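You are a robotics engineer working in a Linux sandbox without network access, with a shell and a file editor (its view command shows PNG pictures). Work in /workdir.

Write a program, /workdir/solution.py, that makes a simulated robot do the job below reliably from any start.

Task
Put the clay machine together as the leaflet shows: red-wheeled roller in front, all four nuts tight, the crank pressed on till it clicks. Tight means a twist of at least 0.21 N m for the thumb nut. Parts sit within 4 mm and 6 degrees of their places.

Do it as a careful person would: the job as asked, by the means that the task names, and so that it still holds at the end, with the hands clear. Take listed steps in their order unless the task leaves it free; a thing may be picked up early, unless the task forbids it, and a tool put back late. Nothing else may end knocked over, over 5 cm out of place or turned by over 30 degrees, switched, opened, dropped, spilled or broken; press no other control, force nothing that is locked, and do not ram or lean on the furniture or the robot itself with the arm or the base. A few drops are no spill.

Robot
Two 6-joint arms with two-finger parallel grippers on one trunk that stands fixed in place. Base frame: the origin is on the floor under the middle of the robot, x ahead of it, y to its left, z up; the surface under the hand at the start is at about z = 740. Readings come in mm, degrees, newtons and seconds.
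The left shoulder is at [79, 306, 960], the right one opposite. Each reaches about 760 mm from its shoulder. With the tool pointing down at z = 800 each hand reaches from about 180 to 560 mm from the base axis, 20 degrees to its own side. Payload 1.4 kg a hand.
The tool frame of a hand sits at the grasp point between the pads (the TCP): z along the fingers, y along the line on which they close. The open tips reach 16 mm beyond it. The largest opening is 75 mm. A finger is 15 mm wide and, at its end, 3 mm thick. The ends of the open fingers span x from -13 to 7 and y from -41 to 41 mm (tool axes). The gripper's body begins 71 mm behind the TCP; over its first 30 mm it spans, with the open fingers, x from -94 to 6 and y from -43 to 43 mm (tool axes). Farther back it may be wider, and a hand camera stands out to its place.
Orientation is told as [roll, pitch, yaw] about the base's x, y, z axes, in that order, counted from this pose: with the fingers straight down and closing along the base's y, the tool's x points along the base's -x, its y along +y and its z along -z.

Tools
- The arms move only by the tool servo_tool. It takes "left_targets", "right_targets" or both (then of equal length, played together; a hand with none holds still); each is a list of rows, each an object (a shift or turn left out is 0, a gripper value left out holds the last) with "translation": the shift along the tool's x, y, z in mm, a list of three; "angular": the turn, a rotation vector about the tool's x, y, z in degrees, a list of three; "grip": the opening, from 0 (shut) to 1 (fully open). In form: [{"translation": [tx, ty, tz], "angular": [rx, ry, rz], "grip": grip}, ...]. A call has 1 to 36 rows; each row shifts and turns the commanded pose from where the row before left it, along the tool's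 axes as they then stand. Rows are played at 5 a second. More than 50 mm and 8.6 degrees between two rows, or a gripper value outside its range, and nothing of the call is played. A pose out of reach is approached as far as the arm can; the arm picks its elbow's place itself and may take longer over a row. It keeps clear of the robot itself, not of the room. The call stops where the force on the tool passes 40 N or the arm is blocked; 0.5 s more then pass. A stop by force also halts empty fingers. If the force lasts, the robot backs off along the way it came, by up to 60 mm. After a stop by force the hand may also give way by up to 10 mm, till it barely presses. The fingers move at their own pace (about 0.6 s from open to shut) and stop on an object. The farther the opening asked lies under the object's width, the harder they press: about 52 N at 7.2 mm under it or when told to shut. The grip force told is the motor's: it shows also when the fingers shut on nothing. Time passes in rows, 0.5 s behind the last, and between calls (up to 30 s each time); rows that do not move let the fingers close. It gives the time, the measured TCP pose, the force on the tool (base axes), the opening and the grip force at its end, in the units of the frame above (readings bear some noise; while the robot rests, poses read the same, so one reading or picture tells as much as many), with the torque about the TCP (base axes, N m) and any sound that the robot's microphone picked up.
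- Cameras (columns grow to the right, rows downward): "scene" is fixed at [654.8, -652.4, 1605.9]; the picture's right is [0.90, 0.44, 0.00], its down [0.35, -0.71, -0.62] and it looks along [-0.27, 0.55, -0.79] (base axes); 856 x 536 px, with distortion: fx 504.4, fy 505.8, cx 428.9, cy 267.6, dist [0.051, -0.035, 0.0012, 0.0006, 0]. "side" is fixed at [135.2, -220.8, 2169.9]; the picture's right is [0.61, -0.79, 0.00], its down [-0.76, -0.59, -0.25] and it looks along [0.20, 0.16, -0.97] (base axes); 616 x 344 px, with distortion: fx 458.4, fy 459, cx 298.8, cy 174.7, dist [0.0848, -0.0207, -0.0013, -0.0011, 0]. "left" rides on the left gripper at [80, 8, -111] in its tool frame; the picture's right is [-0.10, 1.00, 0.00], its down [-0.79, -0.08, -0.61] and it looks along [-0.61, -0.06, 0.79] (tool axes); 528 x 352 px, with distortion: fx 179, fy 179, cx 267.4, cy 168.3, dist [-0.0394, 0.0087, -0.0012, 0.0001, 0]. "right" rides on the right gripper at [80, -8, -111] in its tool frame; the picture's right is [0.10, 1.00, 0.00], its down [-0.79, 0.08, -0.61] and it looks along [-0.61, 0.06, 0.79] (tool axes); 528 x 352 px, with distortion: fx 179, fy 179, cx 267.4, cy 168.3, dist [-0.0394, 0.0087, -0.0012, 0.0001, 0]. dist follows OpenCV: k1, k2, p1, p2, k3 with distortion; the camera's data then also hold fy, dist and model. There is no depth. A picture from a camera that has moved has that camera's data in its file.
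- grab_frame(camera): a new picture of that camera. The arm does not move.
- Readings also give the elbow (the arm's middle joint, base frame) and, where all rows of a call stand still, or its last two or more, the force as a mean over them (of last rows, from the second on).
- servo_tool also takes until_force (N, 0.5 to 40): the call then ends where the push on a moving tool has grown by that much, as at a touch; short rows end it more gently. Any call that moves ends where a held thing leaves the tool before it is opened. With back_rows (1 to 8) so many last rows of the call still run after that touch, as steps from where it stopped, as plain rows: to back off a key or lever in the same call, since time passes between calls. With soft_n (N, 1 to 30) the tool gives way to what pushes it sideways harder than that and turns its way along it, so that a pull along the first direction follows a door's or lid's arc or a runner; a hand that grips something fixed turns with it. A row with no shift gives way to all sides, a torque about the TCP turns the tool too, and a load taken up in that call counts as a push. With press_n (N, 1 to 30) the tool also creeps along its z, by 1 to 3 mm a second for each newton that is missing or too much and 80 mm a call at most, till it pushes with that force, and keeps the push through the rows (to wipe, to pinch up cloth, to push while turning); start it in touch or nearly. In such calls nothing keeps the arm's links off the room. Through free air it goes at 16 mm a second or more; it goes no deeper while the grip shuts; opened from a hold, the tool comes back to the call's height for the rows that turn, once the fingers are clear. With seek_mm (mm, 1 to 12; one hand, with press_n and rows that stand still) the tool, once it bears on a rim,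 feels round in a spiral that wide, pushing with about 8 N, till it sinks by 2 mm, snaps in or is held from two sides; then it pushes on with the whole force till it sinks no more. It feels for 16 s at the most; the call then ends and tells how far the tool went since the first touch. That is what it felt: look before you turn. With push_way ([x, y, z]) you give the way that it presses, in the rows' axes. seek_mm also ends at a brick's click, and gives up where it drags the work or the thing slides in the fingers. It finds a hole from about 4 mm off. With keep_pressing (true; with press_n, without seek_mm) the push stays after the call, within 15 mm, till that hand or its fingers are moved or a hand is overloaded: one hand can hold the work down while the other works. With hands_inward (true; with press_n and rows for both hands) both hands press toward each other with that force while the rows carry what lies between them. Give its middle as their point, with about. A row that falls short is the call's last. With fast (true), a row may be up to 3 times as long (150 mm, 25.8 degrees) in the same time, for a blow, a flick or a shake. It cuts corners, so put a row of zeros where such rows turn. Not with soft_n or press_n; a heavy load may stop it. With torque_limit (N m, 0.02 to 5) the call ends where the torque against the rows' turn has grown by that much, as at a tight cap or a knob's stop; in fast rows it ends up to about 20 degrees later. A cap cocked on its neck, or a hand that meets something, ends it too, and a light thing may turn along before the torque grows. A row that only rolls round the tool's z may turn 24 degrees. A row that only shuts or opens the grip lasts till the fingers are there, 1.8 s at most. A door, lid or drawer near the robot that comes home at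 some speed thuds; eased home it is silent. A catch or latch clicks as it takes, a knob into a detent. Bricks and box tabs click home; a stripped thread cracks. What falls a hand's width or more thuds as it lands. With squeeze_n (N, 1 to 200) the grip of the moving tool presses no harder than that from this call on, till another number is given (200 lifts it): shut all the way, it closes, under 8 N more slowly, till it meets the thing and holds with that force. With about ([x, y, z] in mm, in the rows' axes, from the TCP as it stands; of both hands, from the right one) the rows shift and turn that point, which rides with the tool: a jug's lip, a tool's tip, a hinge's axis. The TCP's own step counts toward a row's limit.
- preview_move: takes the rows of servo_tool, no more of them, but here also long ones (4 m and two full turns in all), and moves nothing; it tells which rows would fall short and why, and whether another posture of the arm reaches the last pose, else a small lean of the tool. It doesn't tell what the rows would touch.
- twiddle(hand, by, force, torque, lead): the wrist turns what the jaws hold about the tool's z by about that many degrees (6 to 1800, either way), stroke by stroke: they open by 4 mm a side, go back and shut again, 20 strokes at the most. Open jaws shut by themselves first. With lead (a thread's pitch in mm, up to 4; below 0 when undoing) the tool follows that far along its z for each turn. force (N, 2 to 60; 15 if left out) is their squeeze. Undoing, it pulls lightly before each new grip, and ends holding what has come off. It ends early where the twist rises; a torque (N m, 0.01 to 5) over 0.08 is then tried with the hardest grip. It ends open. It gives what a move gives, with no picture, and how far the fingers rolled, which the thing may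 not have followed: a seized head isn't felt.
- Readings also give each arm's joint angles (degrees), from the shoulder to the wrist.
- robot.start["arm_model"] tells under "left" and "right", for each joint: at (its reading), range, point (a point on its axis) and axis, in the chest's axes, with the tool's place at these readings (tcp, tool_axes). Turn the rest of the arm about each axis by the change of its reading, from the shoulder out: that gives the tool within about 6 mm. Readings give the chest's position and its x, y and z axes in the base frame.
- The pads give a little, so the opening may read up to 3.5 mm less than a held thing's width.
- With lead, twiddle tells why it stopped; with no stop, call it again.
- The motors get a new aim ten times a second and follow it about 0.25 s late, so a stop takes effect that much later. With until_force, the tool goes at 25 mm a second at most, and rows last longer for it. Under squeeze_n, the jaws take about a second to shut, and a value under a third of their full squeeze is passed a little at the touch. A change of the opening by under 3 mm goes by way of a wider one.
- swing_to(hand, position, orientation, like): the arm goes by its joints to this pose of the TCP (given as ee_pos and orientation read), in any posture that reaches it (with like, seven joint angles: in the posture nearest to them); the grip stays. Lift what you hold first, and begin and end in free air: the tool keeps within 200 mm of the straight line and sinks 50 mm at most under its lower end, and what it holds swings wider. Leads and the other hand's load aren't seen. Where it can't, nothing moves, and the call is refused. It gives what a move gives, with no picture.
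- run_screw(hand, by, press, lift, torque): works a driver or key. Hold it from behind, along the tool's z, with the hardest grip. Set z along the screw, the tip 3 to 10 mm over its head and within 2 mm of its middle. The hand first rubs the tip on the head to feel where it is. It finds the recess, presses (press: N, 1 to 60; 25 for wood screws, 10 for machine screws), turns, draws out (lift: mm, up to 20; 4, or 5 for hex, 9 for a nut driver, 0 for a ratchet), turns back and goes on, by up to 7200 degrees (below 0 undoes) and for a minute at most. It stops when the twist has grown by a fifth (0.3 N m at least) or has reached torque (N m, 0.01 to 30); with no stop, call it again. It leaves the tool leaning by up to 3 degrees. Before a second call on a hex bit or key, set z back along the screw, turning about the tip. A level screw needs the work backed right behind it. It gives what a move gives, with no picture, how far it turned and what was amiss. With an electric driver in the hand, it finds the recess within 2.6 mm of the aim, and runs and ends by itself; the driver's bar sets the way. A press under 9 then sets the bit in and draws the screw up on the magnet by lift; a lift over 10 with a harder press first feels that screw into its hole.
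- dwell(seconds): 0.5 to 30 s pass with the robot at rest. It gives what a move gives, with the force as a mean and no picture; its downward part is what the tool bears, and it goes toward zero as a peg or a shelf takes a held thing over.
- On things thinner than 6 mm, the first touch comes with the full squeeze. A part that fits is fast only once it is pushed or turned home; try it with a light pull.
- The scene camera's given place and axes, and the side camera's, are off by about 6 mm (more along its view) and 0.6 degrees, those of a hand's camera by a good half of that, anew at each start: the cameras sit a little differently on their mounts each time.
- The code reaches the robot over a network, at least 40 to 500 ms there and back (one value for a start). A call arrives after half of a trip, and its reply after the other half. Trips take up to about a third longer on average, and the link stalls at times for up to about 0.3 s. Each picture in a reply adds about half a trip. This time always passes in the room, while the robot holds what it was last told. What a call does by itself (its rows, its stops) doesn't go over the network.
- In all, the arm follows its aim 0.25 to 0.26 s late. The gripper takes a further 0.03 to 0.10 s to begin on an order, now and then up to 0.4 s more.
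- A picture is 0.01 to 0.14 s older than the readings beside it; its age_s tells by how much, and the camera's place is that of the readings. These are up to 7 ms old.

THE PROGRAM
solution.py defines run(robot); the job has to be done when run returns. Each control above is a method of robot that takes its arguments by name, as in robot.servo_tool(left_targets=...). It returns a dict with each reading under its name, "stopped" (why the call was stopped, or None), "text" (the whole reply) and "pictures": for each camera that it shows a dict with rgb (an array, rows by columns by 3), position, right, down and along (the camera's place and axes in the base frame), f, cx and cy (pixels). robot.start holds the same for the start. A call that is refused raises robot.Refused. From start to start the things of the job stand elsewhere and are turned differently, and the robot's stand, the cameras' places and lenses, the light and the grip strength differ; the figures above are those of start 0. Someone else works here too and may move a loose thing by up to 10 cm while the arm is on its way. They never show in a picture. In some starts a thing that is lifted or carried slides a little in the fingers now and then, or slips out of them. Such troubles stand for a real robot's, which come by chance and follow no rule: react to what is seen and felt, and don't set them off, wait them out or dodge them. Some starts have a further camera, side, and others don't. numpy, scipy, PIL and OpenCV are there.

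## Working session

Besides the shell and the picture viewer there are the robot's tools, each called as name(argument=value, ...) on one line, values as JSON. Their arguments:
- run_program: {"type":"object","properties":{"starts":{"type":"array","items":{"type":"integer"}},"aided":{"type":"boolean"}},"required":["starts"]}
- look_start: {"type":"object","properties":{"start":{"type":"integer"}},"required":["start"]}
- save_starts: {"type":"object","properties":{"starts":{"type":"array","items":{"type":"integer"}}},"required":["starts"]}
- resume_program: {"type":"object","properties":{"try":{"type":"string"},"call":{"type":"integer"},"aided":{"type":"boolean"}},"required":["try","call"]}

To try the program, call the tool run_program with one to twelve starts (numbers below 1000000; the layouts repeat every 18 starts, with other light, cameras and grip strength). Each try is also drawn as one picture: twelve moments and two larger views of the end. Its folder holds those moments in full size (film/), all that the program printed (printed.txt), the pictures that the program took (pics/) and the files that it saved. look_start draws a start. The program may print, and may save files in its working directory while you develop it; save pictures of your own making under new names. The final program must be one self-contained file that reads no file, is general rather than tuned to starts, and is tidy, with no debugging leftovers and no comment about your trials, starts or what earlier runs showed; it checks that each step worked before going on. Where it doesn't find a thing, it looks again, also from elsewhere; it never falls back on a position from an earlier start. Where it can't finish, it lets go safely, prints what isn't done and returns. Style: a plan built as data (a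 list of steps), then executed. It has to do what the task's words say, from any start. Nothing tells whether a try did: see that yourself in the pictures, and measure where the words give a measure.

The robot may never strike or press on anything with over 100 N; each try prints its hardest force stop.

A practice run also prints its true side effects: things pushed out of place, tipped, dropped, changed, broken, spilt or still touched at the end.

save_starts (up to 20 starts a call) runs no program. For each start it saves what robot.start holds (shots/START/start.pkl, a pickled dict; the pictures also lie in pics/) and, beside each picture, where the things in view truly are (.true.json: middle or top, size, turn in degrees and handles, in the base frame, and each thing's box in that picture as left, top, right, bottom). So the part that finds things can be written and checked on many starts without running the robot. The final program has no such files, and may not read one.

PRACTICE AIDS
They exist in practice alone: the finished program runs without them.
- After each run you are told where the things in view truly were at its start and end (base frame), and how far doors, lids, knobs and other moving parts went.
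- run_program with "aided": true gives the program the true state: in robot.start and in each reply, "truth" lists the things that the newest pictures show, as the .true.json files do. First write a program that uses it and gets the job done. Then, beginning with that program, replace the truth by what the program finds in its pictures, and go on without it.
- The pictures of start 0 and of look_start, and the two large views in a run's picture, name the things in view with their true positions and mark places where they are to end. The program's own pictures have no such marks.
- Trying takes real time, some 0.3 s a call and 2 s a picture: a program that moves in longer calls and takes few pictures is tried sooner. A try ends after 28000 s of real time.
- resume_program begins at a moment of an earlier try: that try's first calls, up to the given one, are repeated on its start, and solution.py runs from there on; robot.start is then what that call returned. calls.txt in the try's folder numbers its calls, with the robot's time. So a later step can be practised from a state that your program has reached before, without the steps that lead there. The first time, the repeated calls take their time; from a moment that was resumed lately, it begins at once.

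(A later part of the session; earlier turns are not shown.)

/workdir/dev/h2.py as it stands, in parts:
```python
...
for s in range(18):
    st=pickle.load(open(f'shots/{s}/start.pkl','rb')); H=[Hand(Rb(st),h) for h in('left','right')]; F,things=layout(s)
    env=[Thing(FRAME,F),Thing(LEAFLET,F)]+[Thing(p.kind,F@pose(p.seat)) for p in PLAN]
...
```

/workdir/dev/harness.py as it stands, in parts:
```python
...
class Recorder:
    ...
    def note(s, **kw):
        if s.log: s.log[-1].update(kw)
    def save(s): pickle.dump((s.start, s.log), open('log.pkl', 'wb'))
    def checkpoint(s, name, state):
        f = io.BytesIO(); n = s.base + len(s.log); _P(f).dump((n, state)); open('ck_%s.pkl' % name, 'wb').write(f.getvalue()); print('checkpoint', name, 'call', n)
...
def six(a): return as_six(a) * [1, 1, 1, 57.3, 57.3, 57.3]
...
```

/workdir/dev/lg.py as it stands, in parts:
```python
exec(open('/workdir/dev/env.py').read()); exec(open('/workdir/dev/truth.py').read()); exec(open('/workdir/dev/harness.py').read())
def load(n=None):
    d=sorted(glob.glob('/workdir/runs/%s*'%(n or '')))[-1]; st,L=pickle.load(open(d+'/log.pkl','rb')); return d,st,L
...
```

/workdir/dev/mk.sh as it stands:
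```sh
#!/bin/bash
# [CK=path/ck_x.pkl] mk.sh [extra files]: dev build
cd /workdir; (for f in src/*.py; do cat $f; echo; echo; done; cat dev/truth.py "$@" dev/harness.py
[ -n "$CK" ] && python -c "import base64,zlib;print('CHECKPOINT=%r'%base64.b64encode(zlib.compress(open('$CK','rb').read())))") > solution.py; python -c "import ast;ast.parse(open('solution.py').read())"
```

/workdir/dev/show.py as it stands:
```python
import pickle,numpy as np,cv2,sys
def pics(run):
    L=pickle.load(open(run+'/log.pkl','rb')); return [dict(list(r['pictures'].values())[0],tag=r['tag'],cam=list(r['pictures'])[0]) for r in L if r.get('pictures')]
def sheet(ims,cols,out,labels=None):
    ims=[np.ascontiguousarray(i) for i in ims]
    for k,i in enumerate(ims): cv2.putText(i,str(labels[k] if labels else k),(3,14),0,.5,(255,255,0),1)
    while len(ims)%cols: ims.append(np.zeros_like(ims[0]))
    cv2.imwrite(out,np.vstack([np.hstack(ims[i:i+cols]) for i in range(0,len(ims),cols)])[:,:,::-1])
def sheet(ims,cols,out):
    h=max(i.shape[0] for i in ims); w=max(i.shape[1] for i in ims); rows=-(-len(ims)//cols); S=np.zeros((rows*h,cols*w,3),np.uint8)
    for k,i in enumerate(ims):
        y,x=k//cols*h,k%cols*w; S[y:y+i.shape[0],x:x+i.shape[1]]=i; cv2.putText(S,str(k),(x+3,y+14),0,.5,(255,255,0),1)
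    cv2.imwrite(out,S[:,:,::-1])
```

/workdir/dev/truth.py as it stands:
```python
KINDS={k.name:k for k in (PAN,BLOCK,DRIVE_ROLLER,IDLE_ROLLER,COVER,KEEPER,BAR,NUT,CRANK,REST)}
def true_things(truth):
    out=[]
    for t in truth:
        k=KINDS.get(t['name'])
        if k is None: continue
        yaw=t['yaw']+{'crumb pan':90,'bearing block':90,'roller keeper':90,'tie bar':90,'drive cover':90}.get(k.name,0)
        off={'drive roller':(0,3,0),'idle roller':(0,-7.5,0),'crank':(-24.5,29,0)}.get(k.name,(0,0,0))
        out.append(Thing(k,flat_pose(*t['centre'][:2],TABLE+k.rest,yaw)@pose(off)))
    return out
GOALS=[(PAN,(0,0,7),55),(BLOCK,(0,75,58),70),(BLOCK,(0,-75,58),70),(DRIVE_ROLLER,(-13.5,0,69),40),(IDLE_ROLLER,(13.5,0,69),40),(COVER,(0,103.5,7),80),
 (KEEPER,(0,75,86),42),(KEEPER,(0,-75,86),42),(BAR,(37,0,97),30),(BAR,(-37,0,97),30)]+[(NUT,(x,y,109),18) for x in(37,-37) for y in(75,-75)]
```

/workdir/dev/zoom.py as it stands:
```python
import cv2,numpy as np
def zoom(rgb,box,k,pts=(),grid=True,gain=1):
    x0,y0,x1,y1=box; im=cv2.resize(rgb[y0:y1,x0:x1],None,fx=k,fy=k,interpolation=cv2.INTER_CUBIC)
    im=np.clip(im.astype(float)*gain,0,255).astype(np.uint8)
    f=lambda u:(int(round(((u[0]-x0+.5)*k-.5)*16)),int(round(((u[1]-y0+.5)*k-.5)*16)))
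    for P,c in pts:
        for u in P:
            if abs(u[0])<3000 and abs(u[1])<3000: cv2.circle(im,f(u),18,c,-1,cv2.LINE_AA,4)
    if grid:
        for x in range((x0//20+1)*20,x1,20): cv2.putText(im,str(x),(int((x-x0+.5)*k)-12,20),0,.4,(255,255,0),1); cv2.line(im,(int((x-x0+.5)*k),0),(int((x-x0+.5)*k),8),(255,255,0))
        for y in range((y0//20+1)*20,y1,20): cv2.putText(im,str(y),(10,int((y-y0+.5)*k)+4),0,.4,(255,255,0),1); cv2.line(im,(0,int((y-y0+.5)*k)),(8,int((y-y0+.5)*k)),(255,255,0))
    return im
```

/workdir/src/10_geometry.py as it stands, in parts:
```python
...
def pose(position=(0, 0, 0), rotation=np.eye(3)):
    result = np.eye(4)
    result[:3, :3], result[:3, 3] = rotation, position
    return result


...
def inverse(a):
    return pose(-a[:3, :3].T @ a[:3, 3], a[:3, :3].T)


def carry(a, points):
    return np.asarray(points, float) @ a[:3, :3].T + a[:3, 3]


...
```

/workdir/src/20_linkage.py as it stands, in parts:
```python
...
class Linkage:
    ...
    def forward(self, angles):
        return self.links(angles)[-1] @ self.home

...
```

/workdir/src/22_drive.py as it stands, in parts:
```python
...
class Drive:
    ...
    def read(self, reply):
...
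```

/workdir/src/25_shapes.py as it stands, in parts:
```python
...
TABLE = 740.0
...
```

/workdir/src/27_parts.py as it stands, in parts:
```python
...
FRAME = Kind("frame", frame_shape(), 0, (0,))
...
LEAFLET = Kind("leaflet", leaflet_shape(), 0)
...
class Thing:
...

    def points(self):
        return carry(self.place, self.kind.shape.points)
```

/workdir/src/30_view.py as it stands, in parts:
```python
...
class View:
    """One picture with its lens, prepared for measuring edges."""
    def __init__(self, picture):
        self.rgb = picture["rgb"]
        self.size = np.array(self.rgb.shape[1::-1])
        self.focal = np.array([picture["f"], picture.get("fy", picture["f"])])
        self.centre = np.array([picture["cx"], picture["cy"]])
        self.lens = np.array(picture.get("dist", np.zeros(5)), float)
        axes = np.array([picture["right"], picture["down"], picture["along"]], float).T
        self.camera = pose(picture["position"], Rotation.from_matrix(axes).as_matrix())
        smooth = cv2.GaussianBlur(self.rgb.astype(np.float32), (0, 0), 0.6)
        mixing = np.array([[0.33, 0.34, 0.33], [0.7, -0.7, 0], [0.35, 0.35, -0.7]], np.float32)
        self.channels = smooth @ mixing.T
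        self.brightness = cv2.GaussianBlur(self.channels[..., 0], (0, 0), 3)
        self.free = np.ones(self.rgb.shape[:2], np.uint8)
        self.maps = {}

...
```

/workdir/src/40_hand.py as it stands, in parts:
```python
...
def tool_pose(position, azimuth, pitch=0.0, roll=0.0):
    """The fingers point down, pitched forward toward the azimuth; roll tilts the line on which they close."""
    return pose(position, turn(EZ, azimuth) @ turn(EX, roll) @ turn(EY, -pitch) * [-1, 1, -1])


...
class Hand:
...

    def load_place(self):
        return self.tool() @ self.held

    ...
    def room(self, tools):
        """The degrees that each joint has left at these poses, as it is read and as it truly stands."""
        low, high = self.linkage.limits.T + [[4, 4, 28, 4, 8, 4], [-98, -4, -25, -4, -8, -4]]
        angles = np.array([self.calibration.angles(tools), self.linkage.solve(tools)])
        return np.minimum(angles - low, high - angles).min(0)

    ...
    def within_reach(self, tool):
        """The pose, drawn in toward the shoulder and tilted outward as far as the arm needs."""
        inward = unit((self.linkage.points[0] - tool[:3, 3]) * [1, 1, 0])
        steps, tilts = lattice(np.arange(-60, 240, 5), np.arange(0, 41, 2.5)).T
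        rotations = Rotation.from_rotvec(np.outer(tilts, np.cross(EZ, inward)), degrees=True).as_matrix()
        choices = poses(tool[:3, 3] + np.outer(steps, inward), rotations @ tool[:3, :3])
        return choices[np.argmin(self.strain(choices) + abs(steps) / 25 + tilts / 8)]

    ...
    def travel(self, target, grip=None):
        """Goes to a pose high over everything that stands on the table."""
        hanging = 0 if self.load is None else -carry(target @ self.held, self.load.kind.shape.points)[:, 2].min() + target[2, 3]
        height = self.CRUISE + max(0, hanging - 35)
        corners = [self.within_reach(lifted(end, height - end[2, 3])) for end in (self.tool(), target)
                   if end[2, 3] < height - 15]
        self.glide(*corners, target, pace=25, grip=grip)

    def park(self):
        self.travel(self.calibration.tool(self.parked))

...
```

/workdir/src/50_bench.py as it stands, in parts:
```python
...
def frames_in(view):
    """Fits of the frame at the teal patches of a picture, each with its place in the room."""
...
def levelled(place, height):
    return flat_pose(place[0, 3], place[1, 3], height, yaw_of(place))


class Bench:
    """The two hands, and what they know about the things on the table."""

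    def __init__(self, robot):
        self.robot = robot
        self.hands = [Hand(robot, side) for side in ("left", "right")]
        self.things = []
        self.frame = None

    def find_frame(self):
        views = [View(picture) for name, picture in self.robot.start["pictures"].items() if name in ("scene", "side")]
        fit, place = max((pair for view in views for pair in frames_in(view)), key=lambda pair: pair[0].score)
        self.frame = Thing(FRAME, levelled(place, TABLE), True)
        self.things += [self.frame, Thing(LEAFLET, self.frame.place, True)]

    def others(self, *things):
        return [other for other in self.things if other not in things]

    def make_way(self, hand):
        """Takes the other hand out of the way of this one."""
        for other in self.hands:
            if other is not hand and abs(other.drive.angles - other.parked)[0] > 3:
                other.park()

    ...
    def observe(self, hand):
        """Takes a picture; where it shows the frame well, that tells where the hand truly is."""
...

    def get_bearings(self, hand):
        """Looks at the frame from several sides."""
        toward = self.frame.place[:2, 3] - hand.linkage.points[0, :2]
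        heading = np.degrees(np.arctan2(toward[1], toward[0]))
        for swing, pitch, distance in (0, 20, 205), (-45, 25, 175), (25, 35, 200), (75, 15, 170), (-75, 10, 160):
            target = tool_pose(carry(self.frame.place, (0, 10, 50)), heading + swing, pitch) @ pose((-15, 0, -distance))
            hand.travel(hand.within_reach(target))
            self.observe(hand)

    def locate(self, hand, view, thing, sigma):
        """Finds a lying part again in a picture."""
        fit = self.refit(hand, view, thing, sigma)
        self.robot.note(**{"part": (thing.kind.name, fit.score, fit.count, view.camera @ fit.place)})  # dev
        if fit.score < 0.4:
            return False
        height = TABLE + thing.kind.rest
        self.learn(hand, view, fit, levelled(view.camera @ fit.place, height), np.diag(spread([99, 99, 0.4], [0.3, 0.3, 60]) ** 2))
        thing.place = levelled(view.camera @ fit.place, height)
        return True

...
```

```bash
cd /workdir
python - <<'E'
exec(open('/workdir/dev/env.py').read())
from PIL import Image
for part,rng in (('a',range(0,9)),('b',range(9,18))):
    ims=[]
    for s in rng:
        st=pickle.load(open(f'shots/{s}/start.pkl','rb')); p=st['pictures']['scene']; im=p['rgb']
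        T=json.load(open(f'shots/{s}/pics/000_scene.true.json'))['things']; B=np.array([t['box'] for t in T])
        x0,y0=np.maximum(B[:,:2].min(0)-40,0); x1,y1=B[:,2:].max(0)+40
        c=im[y0:y1,x0:x1]; k=min(560/c.shape[1],440/c.shape[0]); c=cv2.resize(c,None,fx=k,fy=k,interpolation=cv2.INTER_CUBIC)
        o=np.zeros((440,560,3),np.uint8); o[:c.shape[0],:c.shape[1]]=c[:440,:560]; cv2.putText(o,f'{s} n={len(T)} k={k:.1f}',(5,20),0,0.6,(255,0,255),2); ims.append(o)
        print(s,np.round(p['position']),im.shape,round(p['f']),'side' in st['pictures'])
    Image.fromarray(np.vstack([np.hstack(ims[i:i+3]) for i in (0,3,6)])).save(f'v/{part}.png')
E
```

```text
0 [ 655. -652. 1606.] (536, 856, 3) 504 True
1 [  71.  430. 1735.] (536, 856, 3) 703 True
2 [ 190.  628. 1575.] (536, 856, 3) 562 True
3 [ 806. -195. 1724.] (536, 856, 3) 652 True
4 [ 694. -612. 1979.] (536, 856, 3) 648 TrueTraceback (most recent call last):
  File "<stdin>", line 7, in <module>
KeyError: 'box'
```

View /workdir/v/a.png

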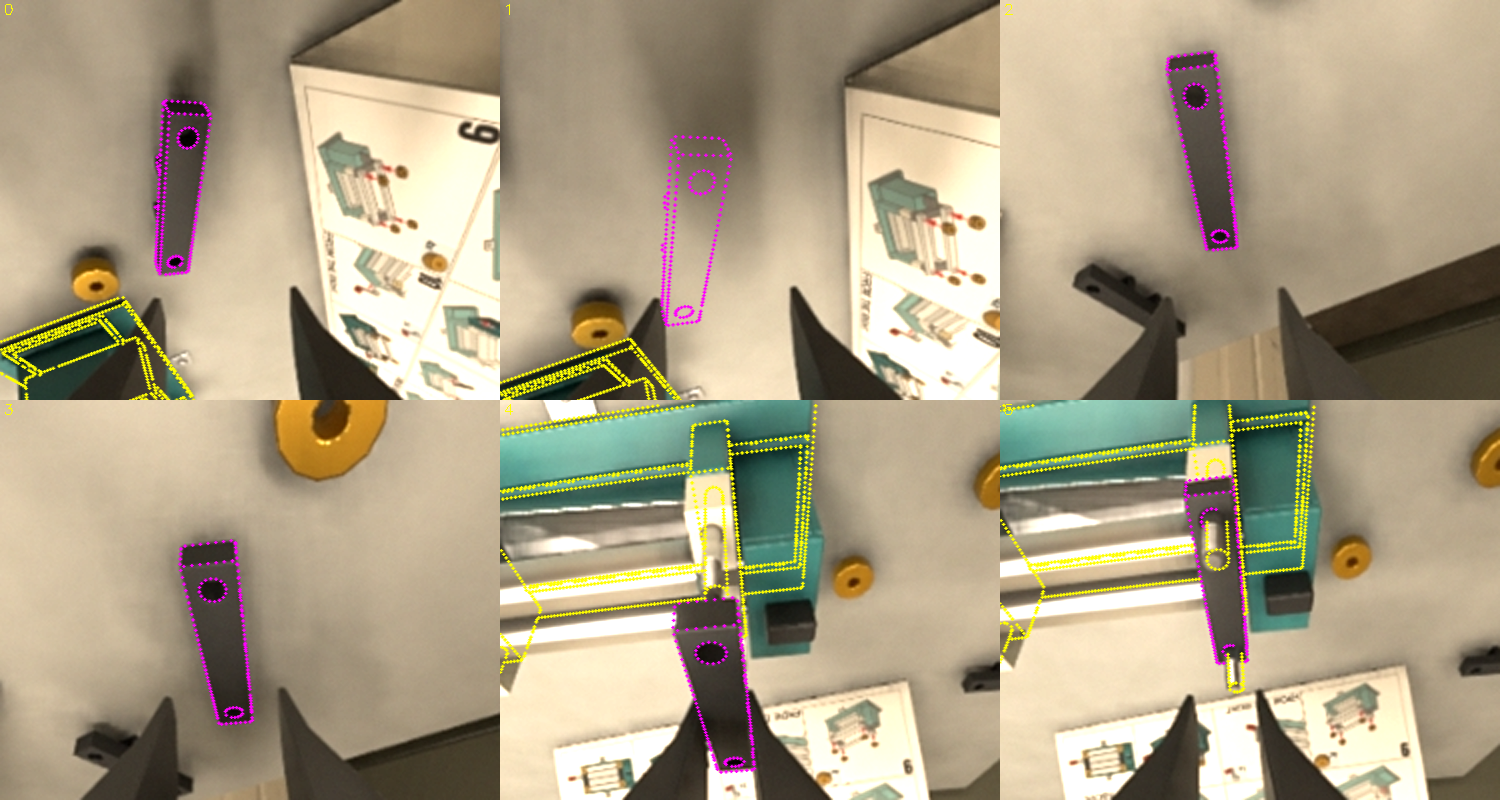

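View /workdir/v/b.png

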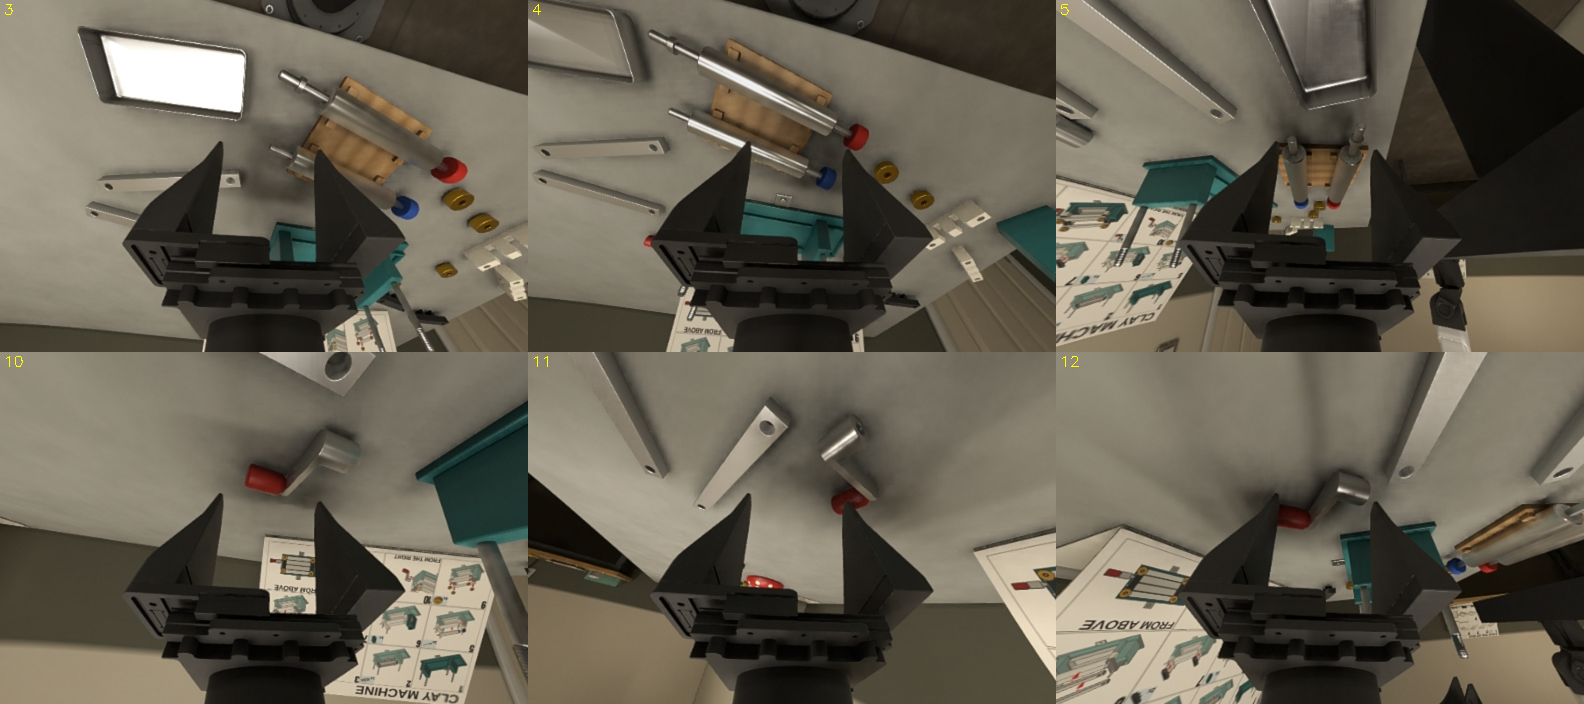

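```bash
cd /workdir && python - <<'E'
exec(open('/workdir/dev/env.py').read())
from PIL import Image
for part,rng in (('a',range(0,9)),('b',range(9,18))):
    ims=[]
    for s in rng:
        st=pickle.load(open(f'shots/{s}/start.pkl','rb')); p=st['pictures']['scene']; im=p['rgb']
        T=json.load(open(f'shots/{s}/pics/000_scene.true.json'))['things']; B=np.array([t['box'] for t in T if 'box' in t])
        x0,y0=np.maximum(B[:,:2].min(0)-40,0); x1,y1=B[:,2:].max(0)+40
        c=im[y0:y1,x0:x1]; k=min(560/c.shape[1],440/c.shape[0]); c=cv2.resize(c,None,fx=k,fy=k,interpolation=cv2.INTER_CUBIC)
        o=np.zeros((440,560,3),np.uint8); o[:c.shape[0],:c.shape[1]]=c[:440,:560]; cv2.putText(o,f'{s} n={len(B)} k={k:.1f}',(5,20),0,0.6,(255,0,255),2); ims.append(o)
        print(s,np.round(p['position']),im.shape,round(p['f']),'side' in st['pictures'],end='; ')
    Image.fromarray(np.vstack([np.hstack(ims[i:i+3]) for i in (0,3,6)])).save(f'v/{part}.png')
E
```

```text
0 [ 655. -652. 1606.] (536, 856, 3) 504 True; 1 [  71.  430. 1735.] (536, 856, 3) 703 True; 2 [ 190.  628. 1575.] (536, 856, 3) 562 True; 3 [ 806. -195. 1724.] (536, 856, 3) 652 True; 4 [ 694. -612. 1979.] (536, 856, 3) 648 True; 5 [ -230. -1262.  1756.] (536, 856, 3) 703 True; 6 [ 694.  585. 1514.] (536, 856, 3) 544 True; 7 [ 711. -476. 1673.] (536, 856, 3) 556 True; 8 [ 423. -884. 1429.] (536, 856, 3) 523 True; 9 [   42. -1464.  1900.] (536, 856, 3) 703 True; 10 [ 918.  175. 1693.] (536, 856, 3) 636 True; 11 [-115. 1035. 1683.] (536, 856, 3) 703 True; 12 [ 632. -561. 1640.] (536, 856, 3) 498 True; 13 [ 916.  529. 1409.] (536, 856, 3) 526 True; 14 [ 856.  411. 1663.] (536, 856, 3) 477 True; 15 [  47. -694. 1921.] (536, 856, 3) 703 True; 16 [ 450. -744. 1427.] (536, 856, 3) 519 True; 17 [ 518. -904. 1453.] (536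, 856, 3) 536 True; 
```

View /workdir/v/a.png

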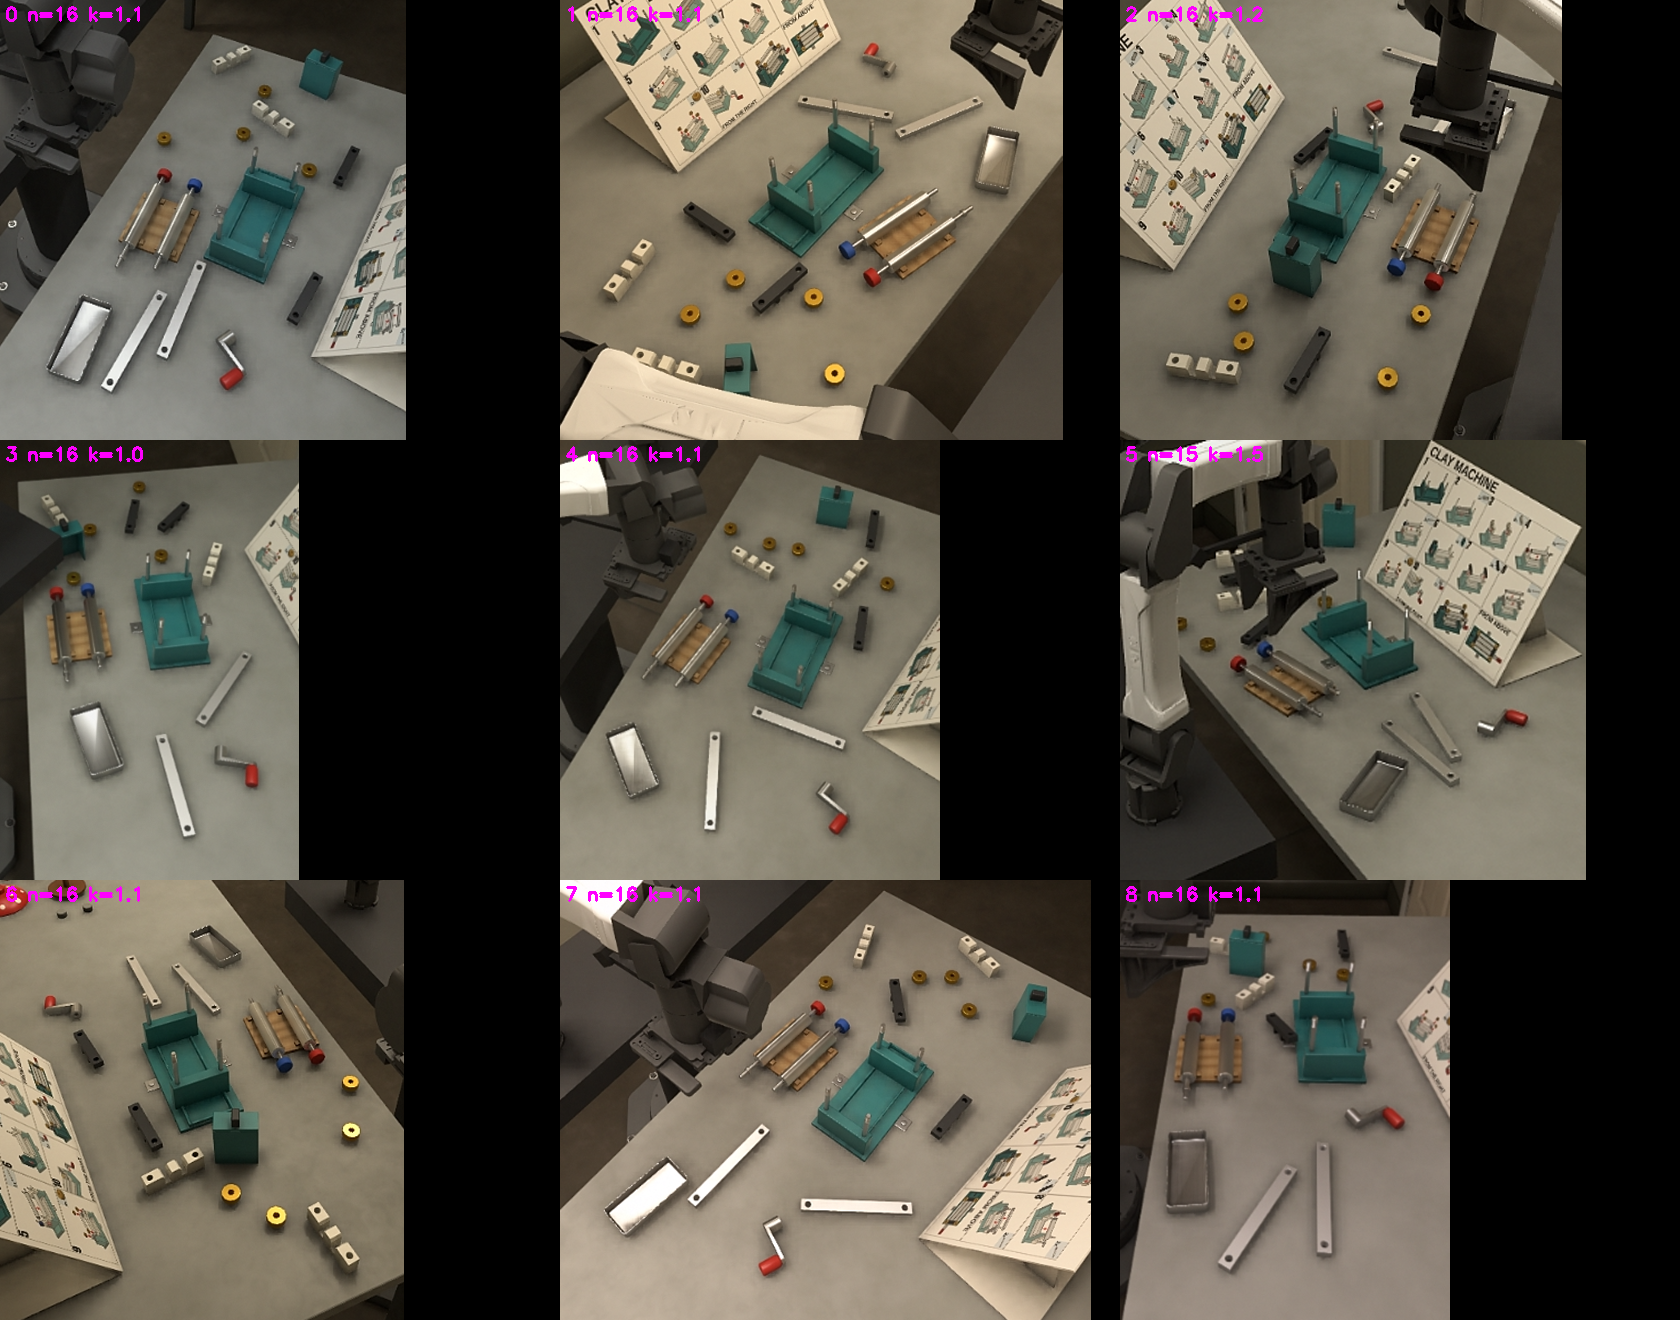

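View /workdir/v/b.png

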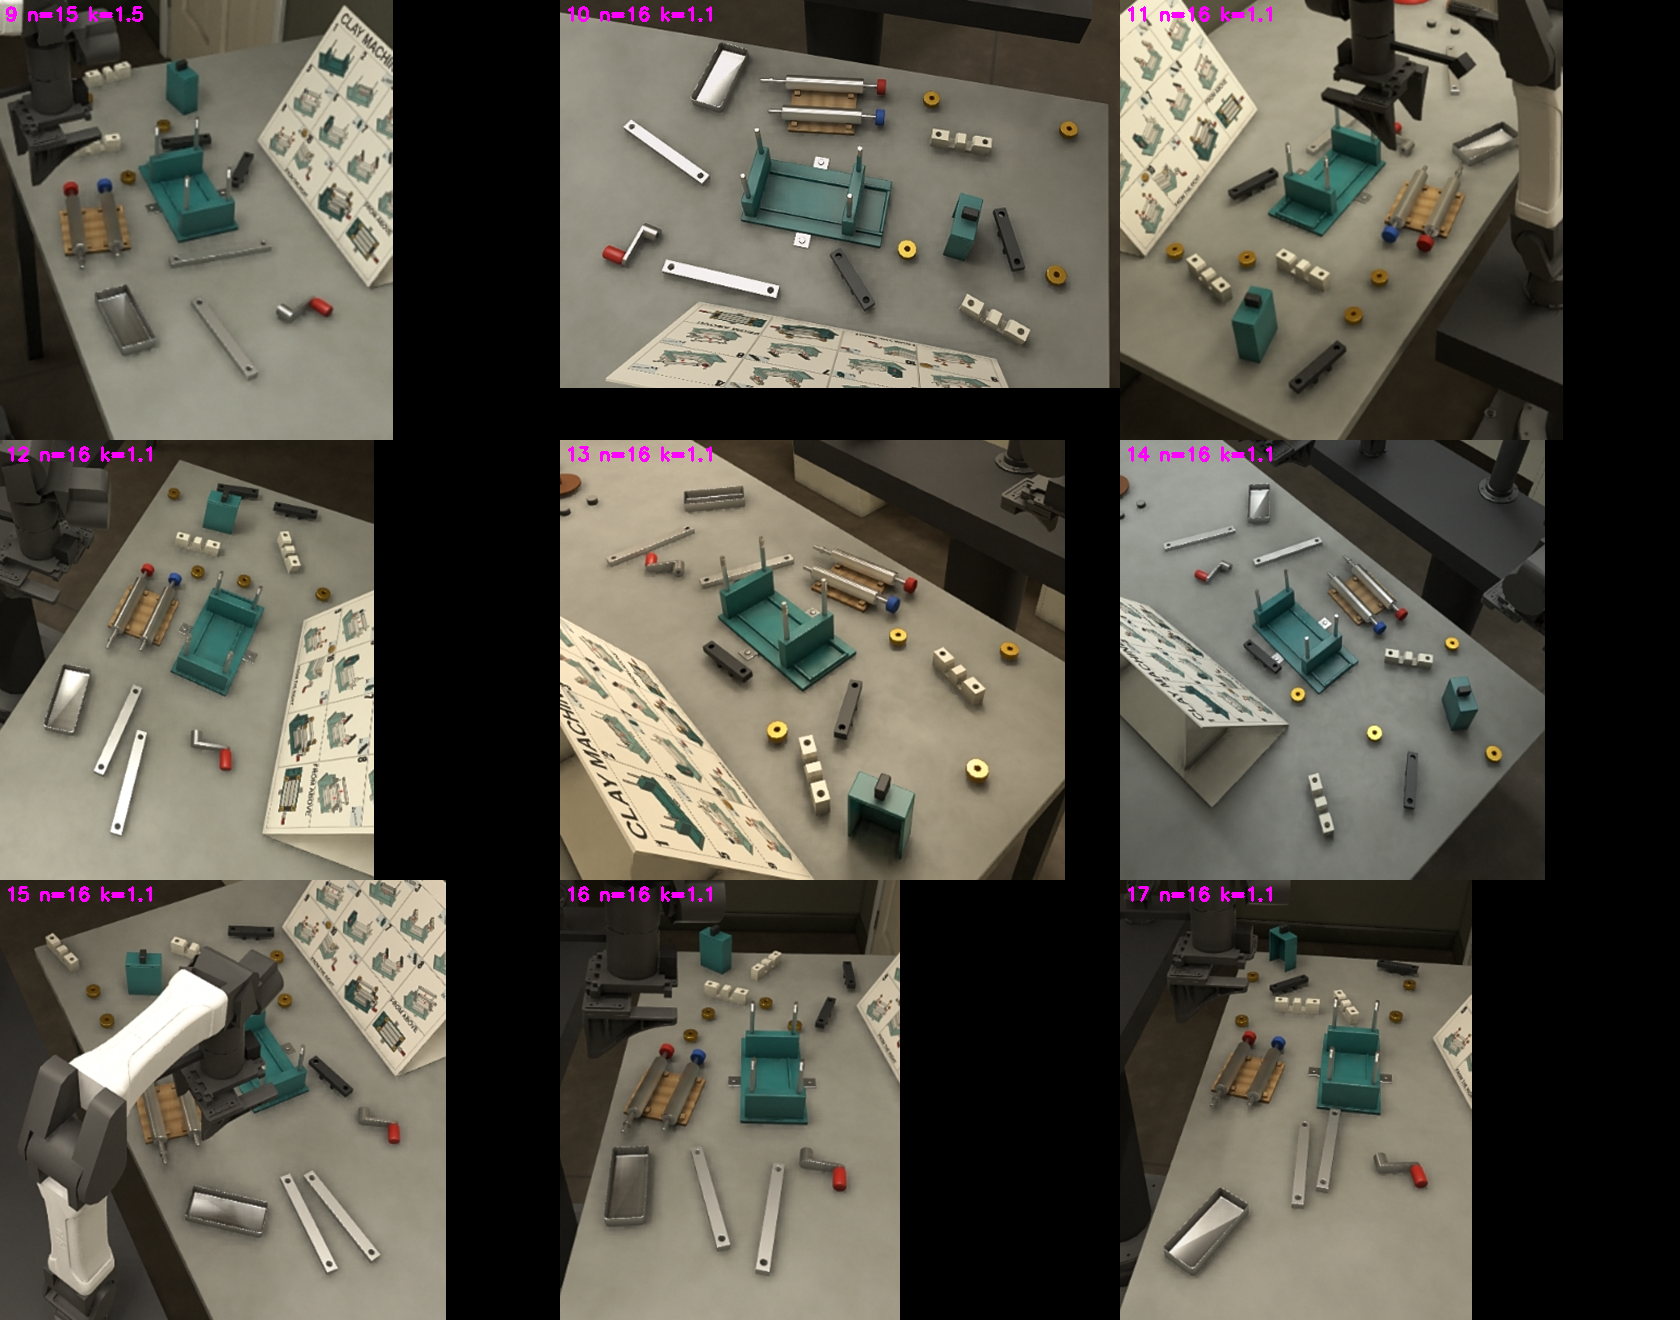

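```bash
cd /workdir && python - <<'E'
import re
p='src/50_bench.py'; s=open(p).read()
old=s[s.index("    def find_frame(self):"):s.index("    def others(self")]
new='''    def overview(self):
        """New pictures from the cameras that are fixed in the room."""
        views = {name: View(self.robot.grab_frame(camera=name)["pictures"][name]) for name in self.fixed}
        for name, view in views.items():
            view.camera = self.fixed[name]
        return views

    def find_frame(self):
        """Places the frame, and lines the fixed cameras up with it; gives their pictures."""
        first = {name: View(picture) for name, picture in self.robot.start["pictures"].items()}
        self.fixed = {name: view.camera for name, view in first.items() if name not in ("left", "right")}
        for hand in self.hands:
            hand.park()
        views = [(name, first[name]) for name in self.fixed] + list(self.overview().items())
        found = sorted(((fit.score, name, place) for name, view in views for fit, place in frames_in(view)),
                       key=lambda sighting: -sighting[0])
        self.robot.note(frames=found)  # dev
        self.frame = Thing(FRAME, levelled(found[0][2], TABLE), True)
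        self.things += [self.frame, Thing(LEAFLET, self.frame.place, True)]
        for name in self.fixed:
            agreeing = [place for _, camera, place in found if camera == name and self.frame.distance(place) < 50]
            if agreeing:
                self.fixed[name] = self.frame.place @ inverse(levelled(agreeing[0], TABLE)) @ self.fixed[name]
        for name, view in views:
            view.camera = self.fixed[name]
        return [view for _, view in views]

'''
s=s.replace(old,new)
old=s[s.index("    def get_bearings(self, hand):"):s.index("    def locate(self")]
new='''    def look_at(self, hand, point, swing, pitch, distance):
        """Takes a picture of a point (machine axes), with the hand swung sideways and pitched forward."""
        point = carry(self.frame.place, point)
        toward = point - hand.linkage.points[0]
        heading = np.degrees(np.arctan2(toward[1], toward[0]))
        self.make_way(hand)
        hand.travel(hand.within_reach(tool_pose(point, heading + swing, pitch) @ pose((-15, 0, -distance))))
        return self.observe(hand)

    def get_bearings(self):
        """Shows the frame from several sides to each hand that reaches it, and the table around it."""
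        self.hands = [hand for hand in self.hands if hand.distance(self.frame.place[:3, 3]) < 760]
        views = []
        for hand in self.hands:
            own = [spot for spot in LOOKOUTS if self.nearest_hand(carry(self.frame.place, spot[0])) is hand]
            views += [self.look_at(hand, *spot) for spot in BEARINGS + own]
        return views

    def nearest_hand(self, point):
        return min(self.hands, key=lambda hand: hand.distance(point))

'''
s=s.replace(old,new)
s=s.replace('''class Bench:
''','''# Where a hand looks: a point in the machine's axes, then the hand's swing, pitch and distance.
BEARINGS = [((0, 10, 50), 0, 20, 205), ((0, 10, 50), 65, 15, 170), ((0, 10, 50), -60, 20, 170)]
LOOKOUTS = [((x, side * y, 0), 0, pitch, 215) for side in (1, -1) for x, y, pitch in ((170, 260, 15), (-40, 230, 0))]


class Bench:
''')
open(p,'w').write(s)
p='src/27_parts.py'; s=open(p).read()
s=s.replace('''    def points(self):''','''    def distance(self, place):
        return np.linalg.norm(self.place[:3, 3] - place[:3, 3])

    def points(self):''')
open(p,'w').write(s)
p='src/40_hand.py'; s=open(p).read()
s=s.replace('''    def load_place(self):''','''    def distance(self, point):
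        """How far a point lies from the axis on which the whole arm turns."""
        return np.linalg.norm((point - self.linkage.points[0])[:2])

    def load_place(self):''')
open(p,'w').write(s)
E
cat > dev/x6.py <<'E'
def run(robot):
    t=time.time(); b=Bench(robot); views=b.find_frame(); views+=b.get_bearings()
    robot.checkpoint('views',(b,[(v.rgb,v.focal,v.centre,v.lens,v.camera,v.free) for v in views]))
    print(six(b.frame.place)[[0,1,5]],[np.round(r['frame'],2).tolist() for r in robot.log if 'frame' in r],'wall',t%10000,time.time()%10000)
E
dev/mk.sh dev/x6.py
```

```text
(no output)
```

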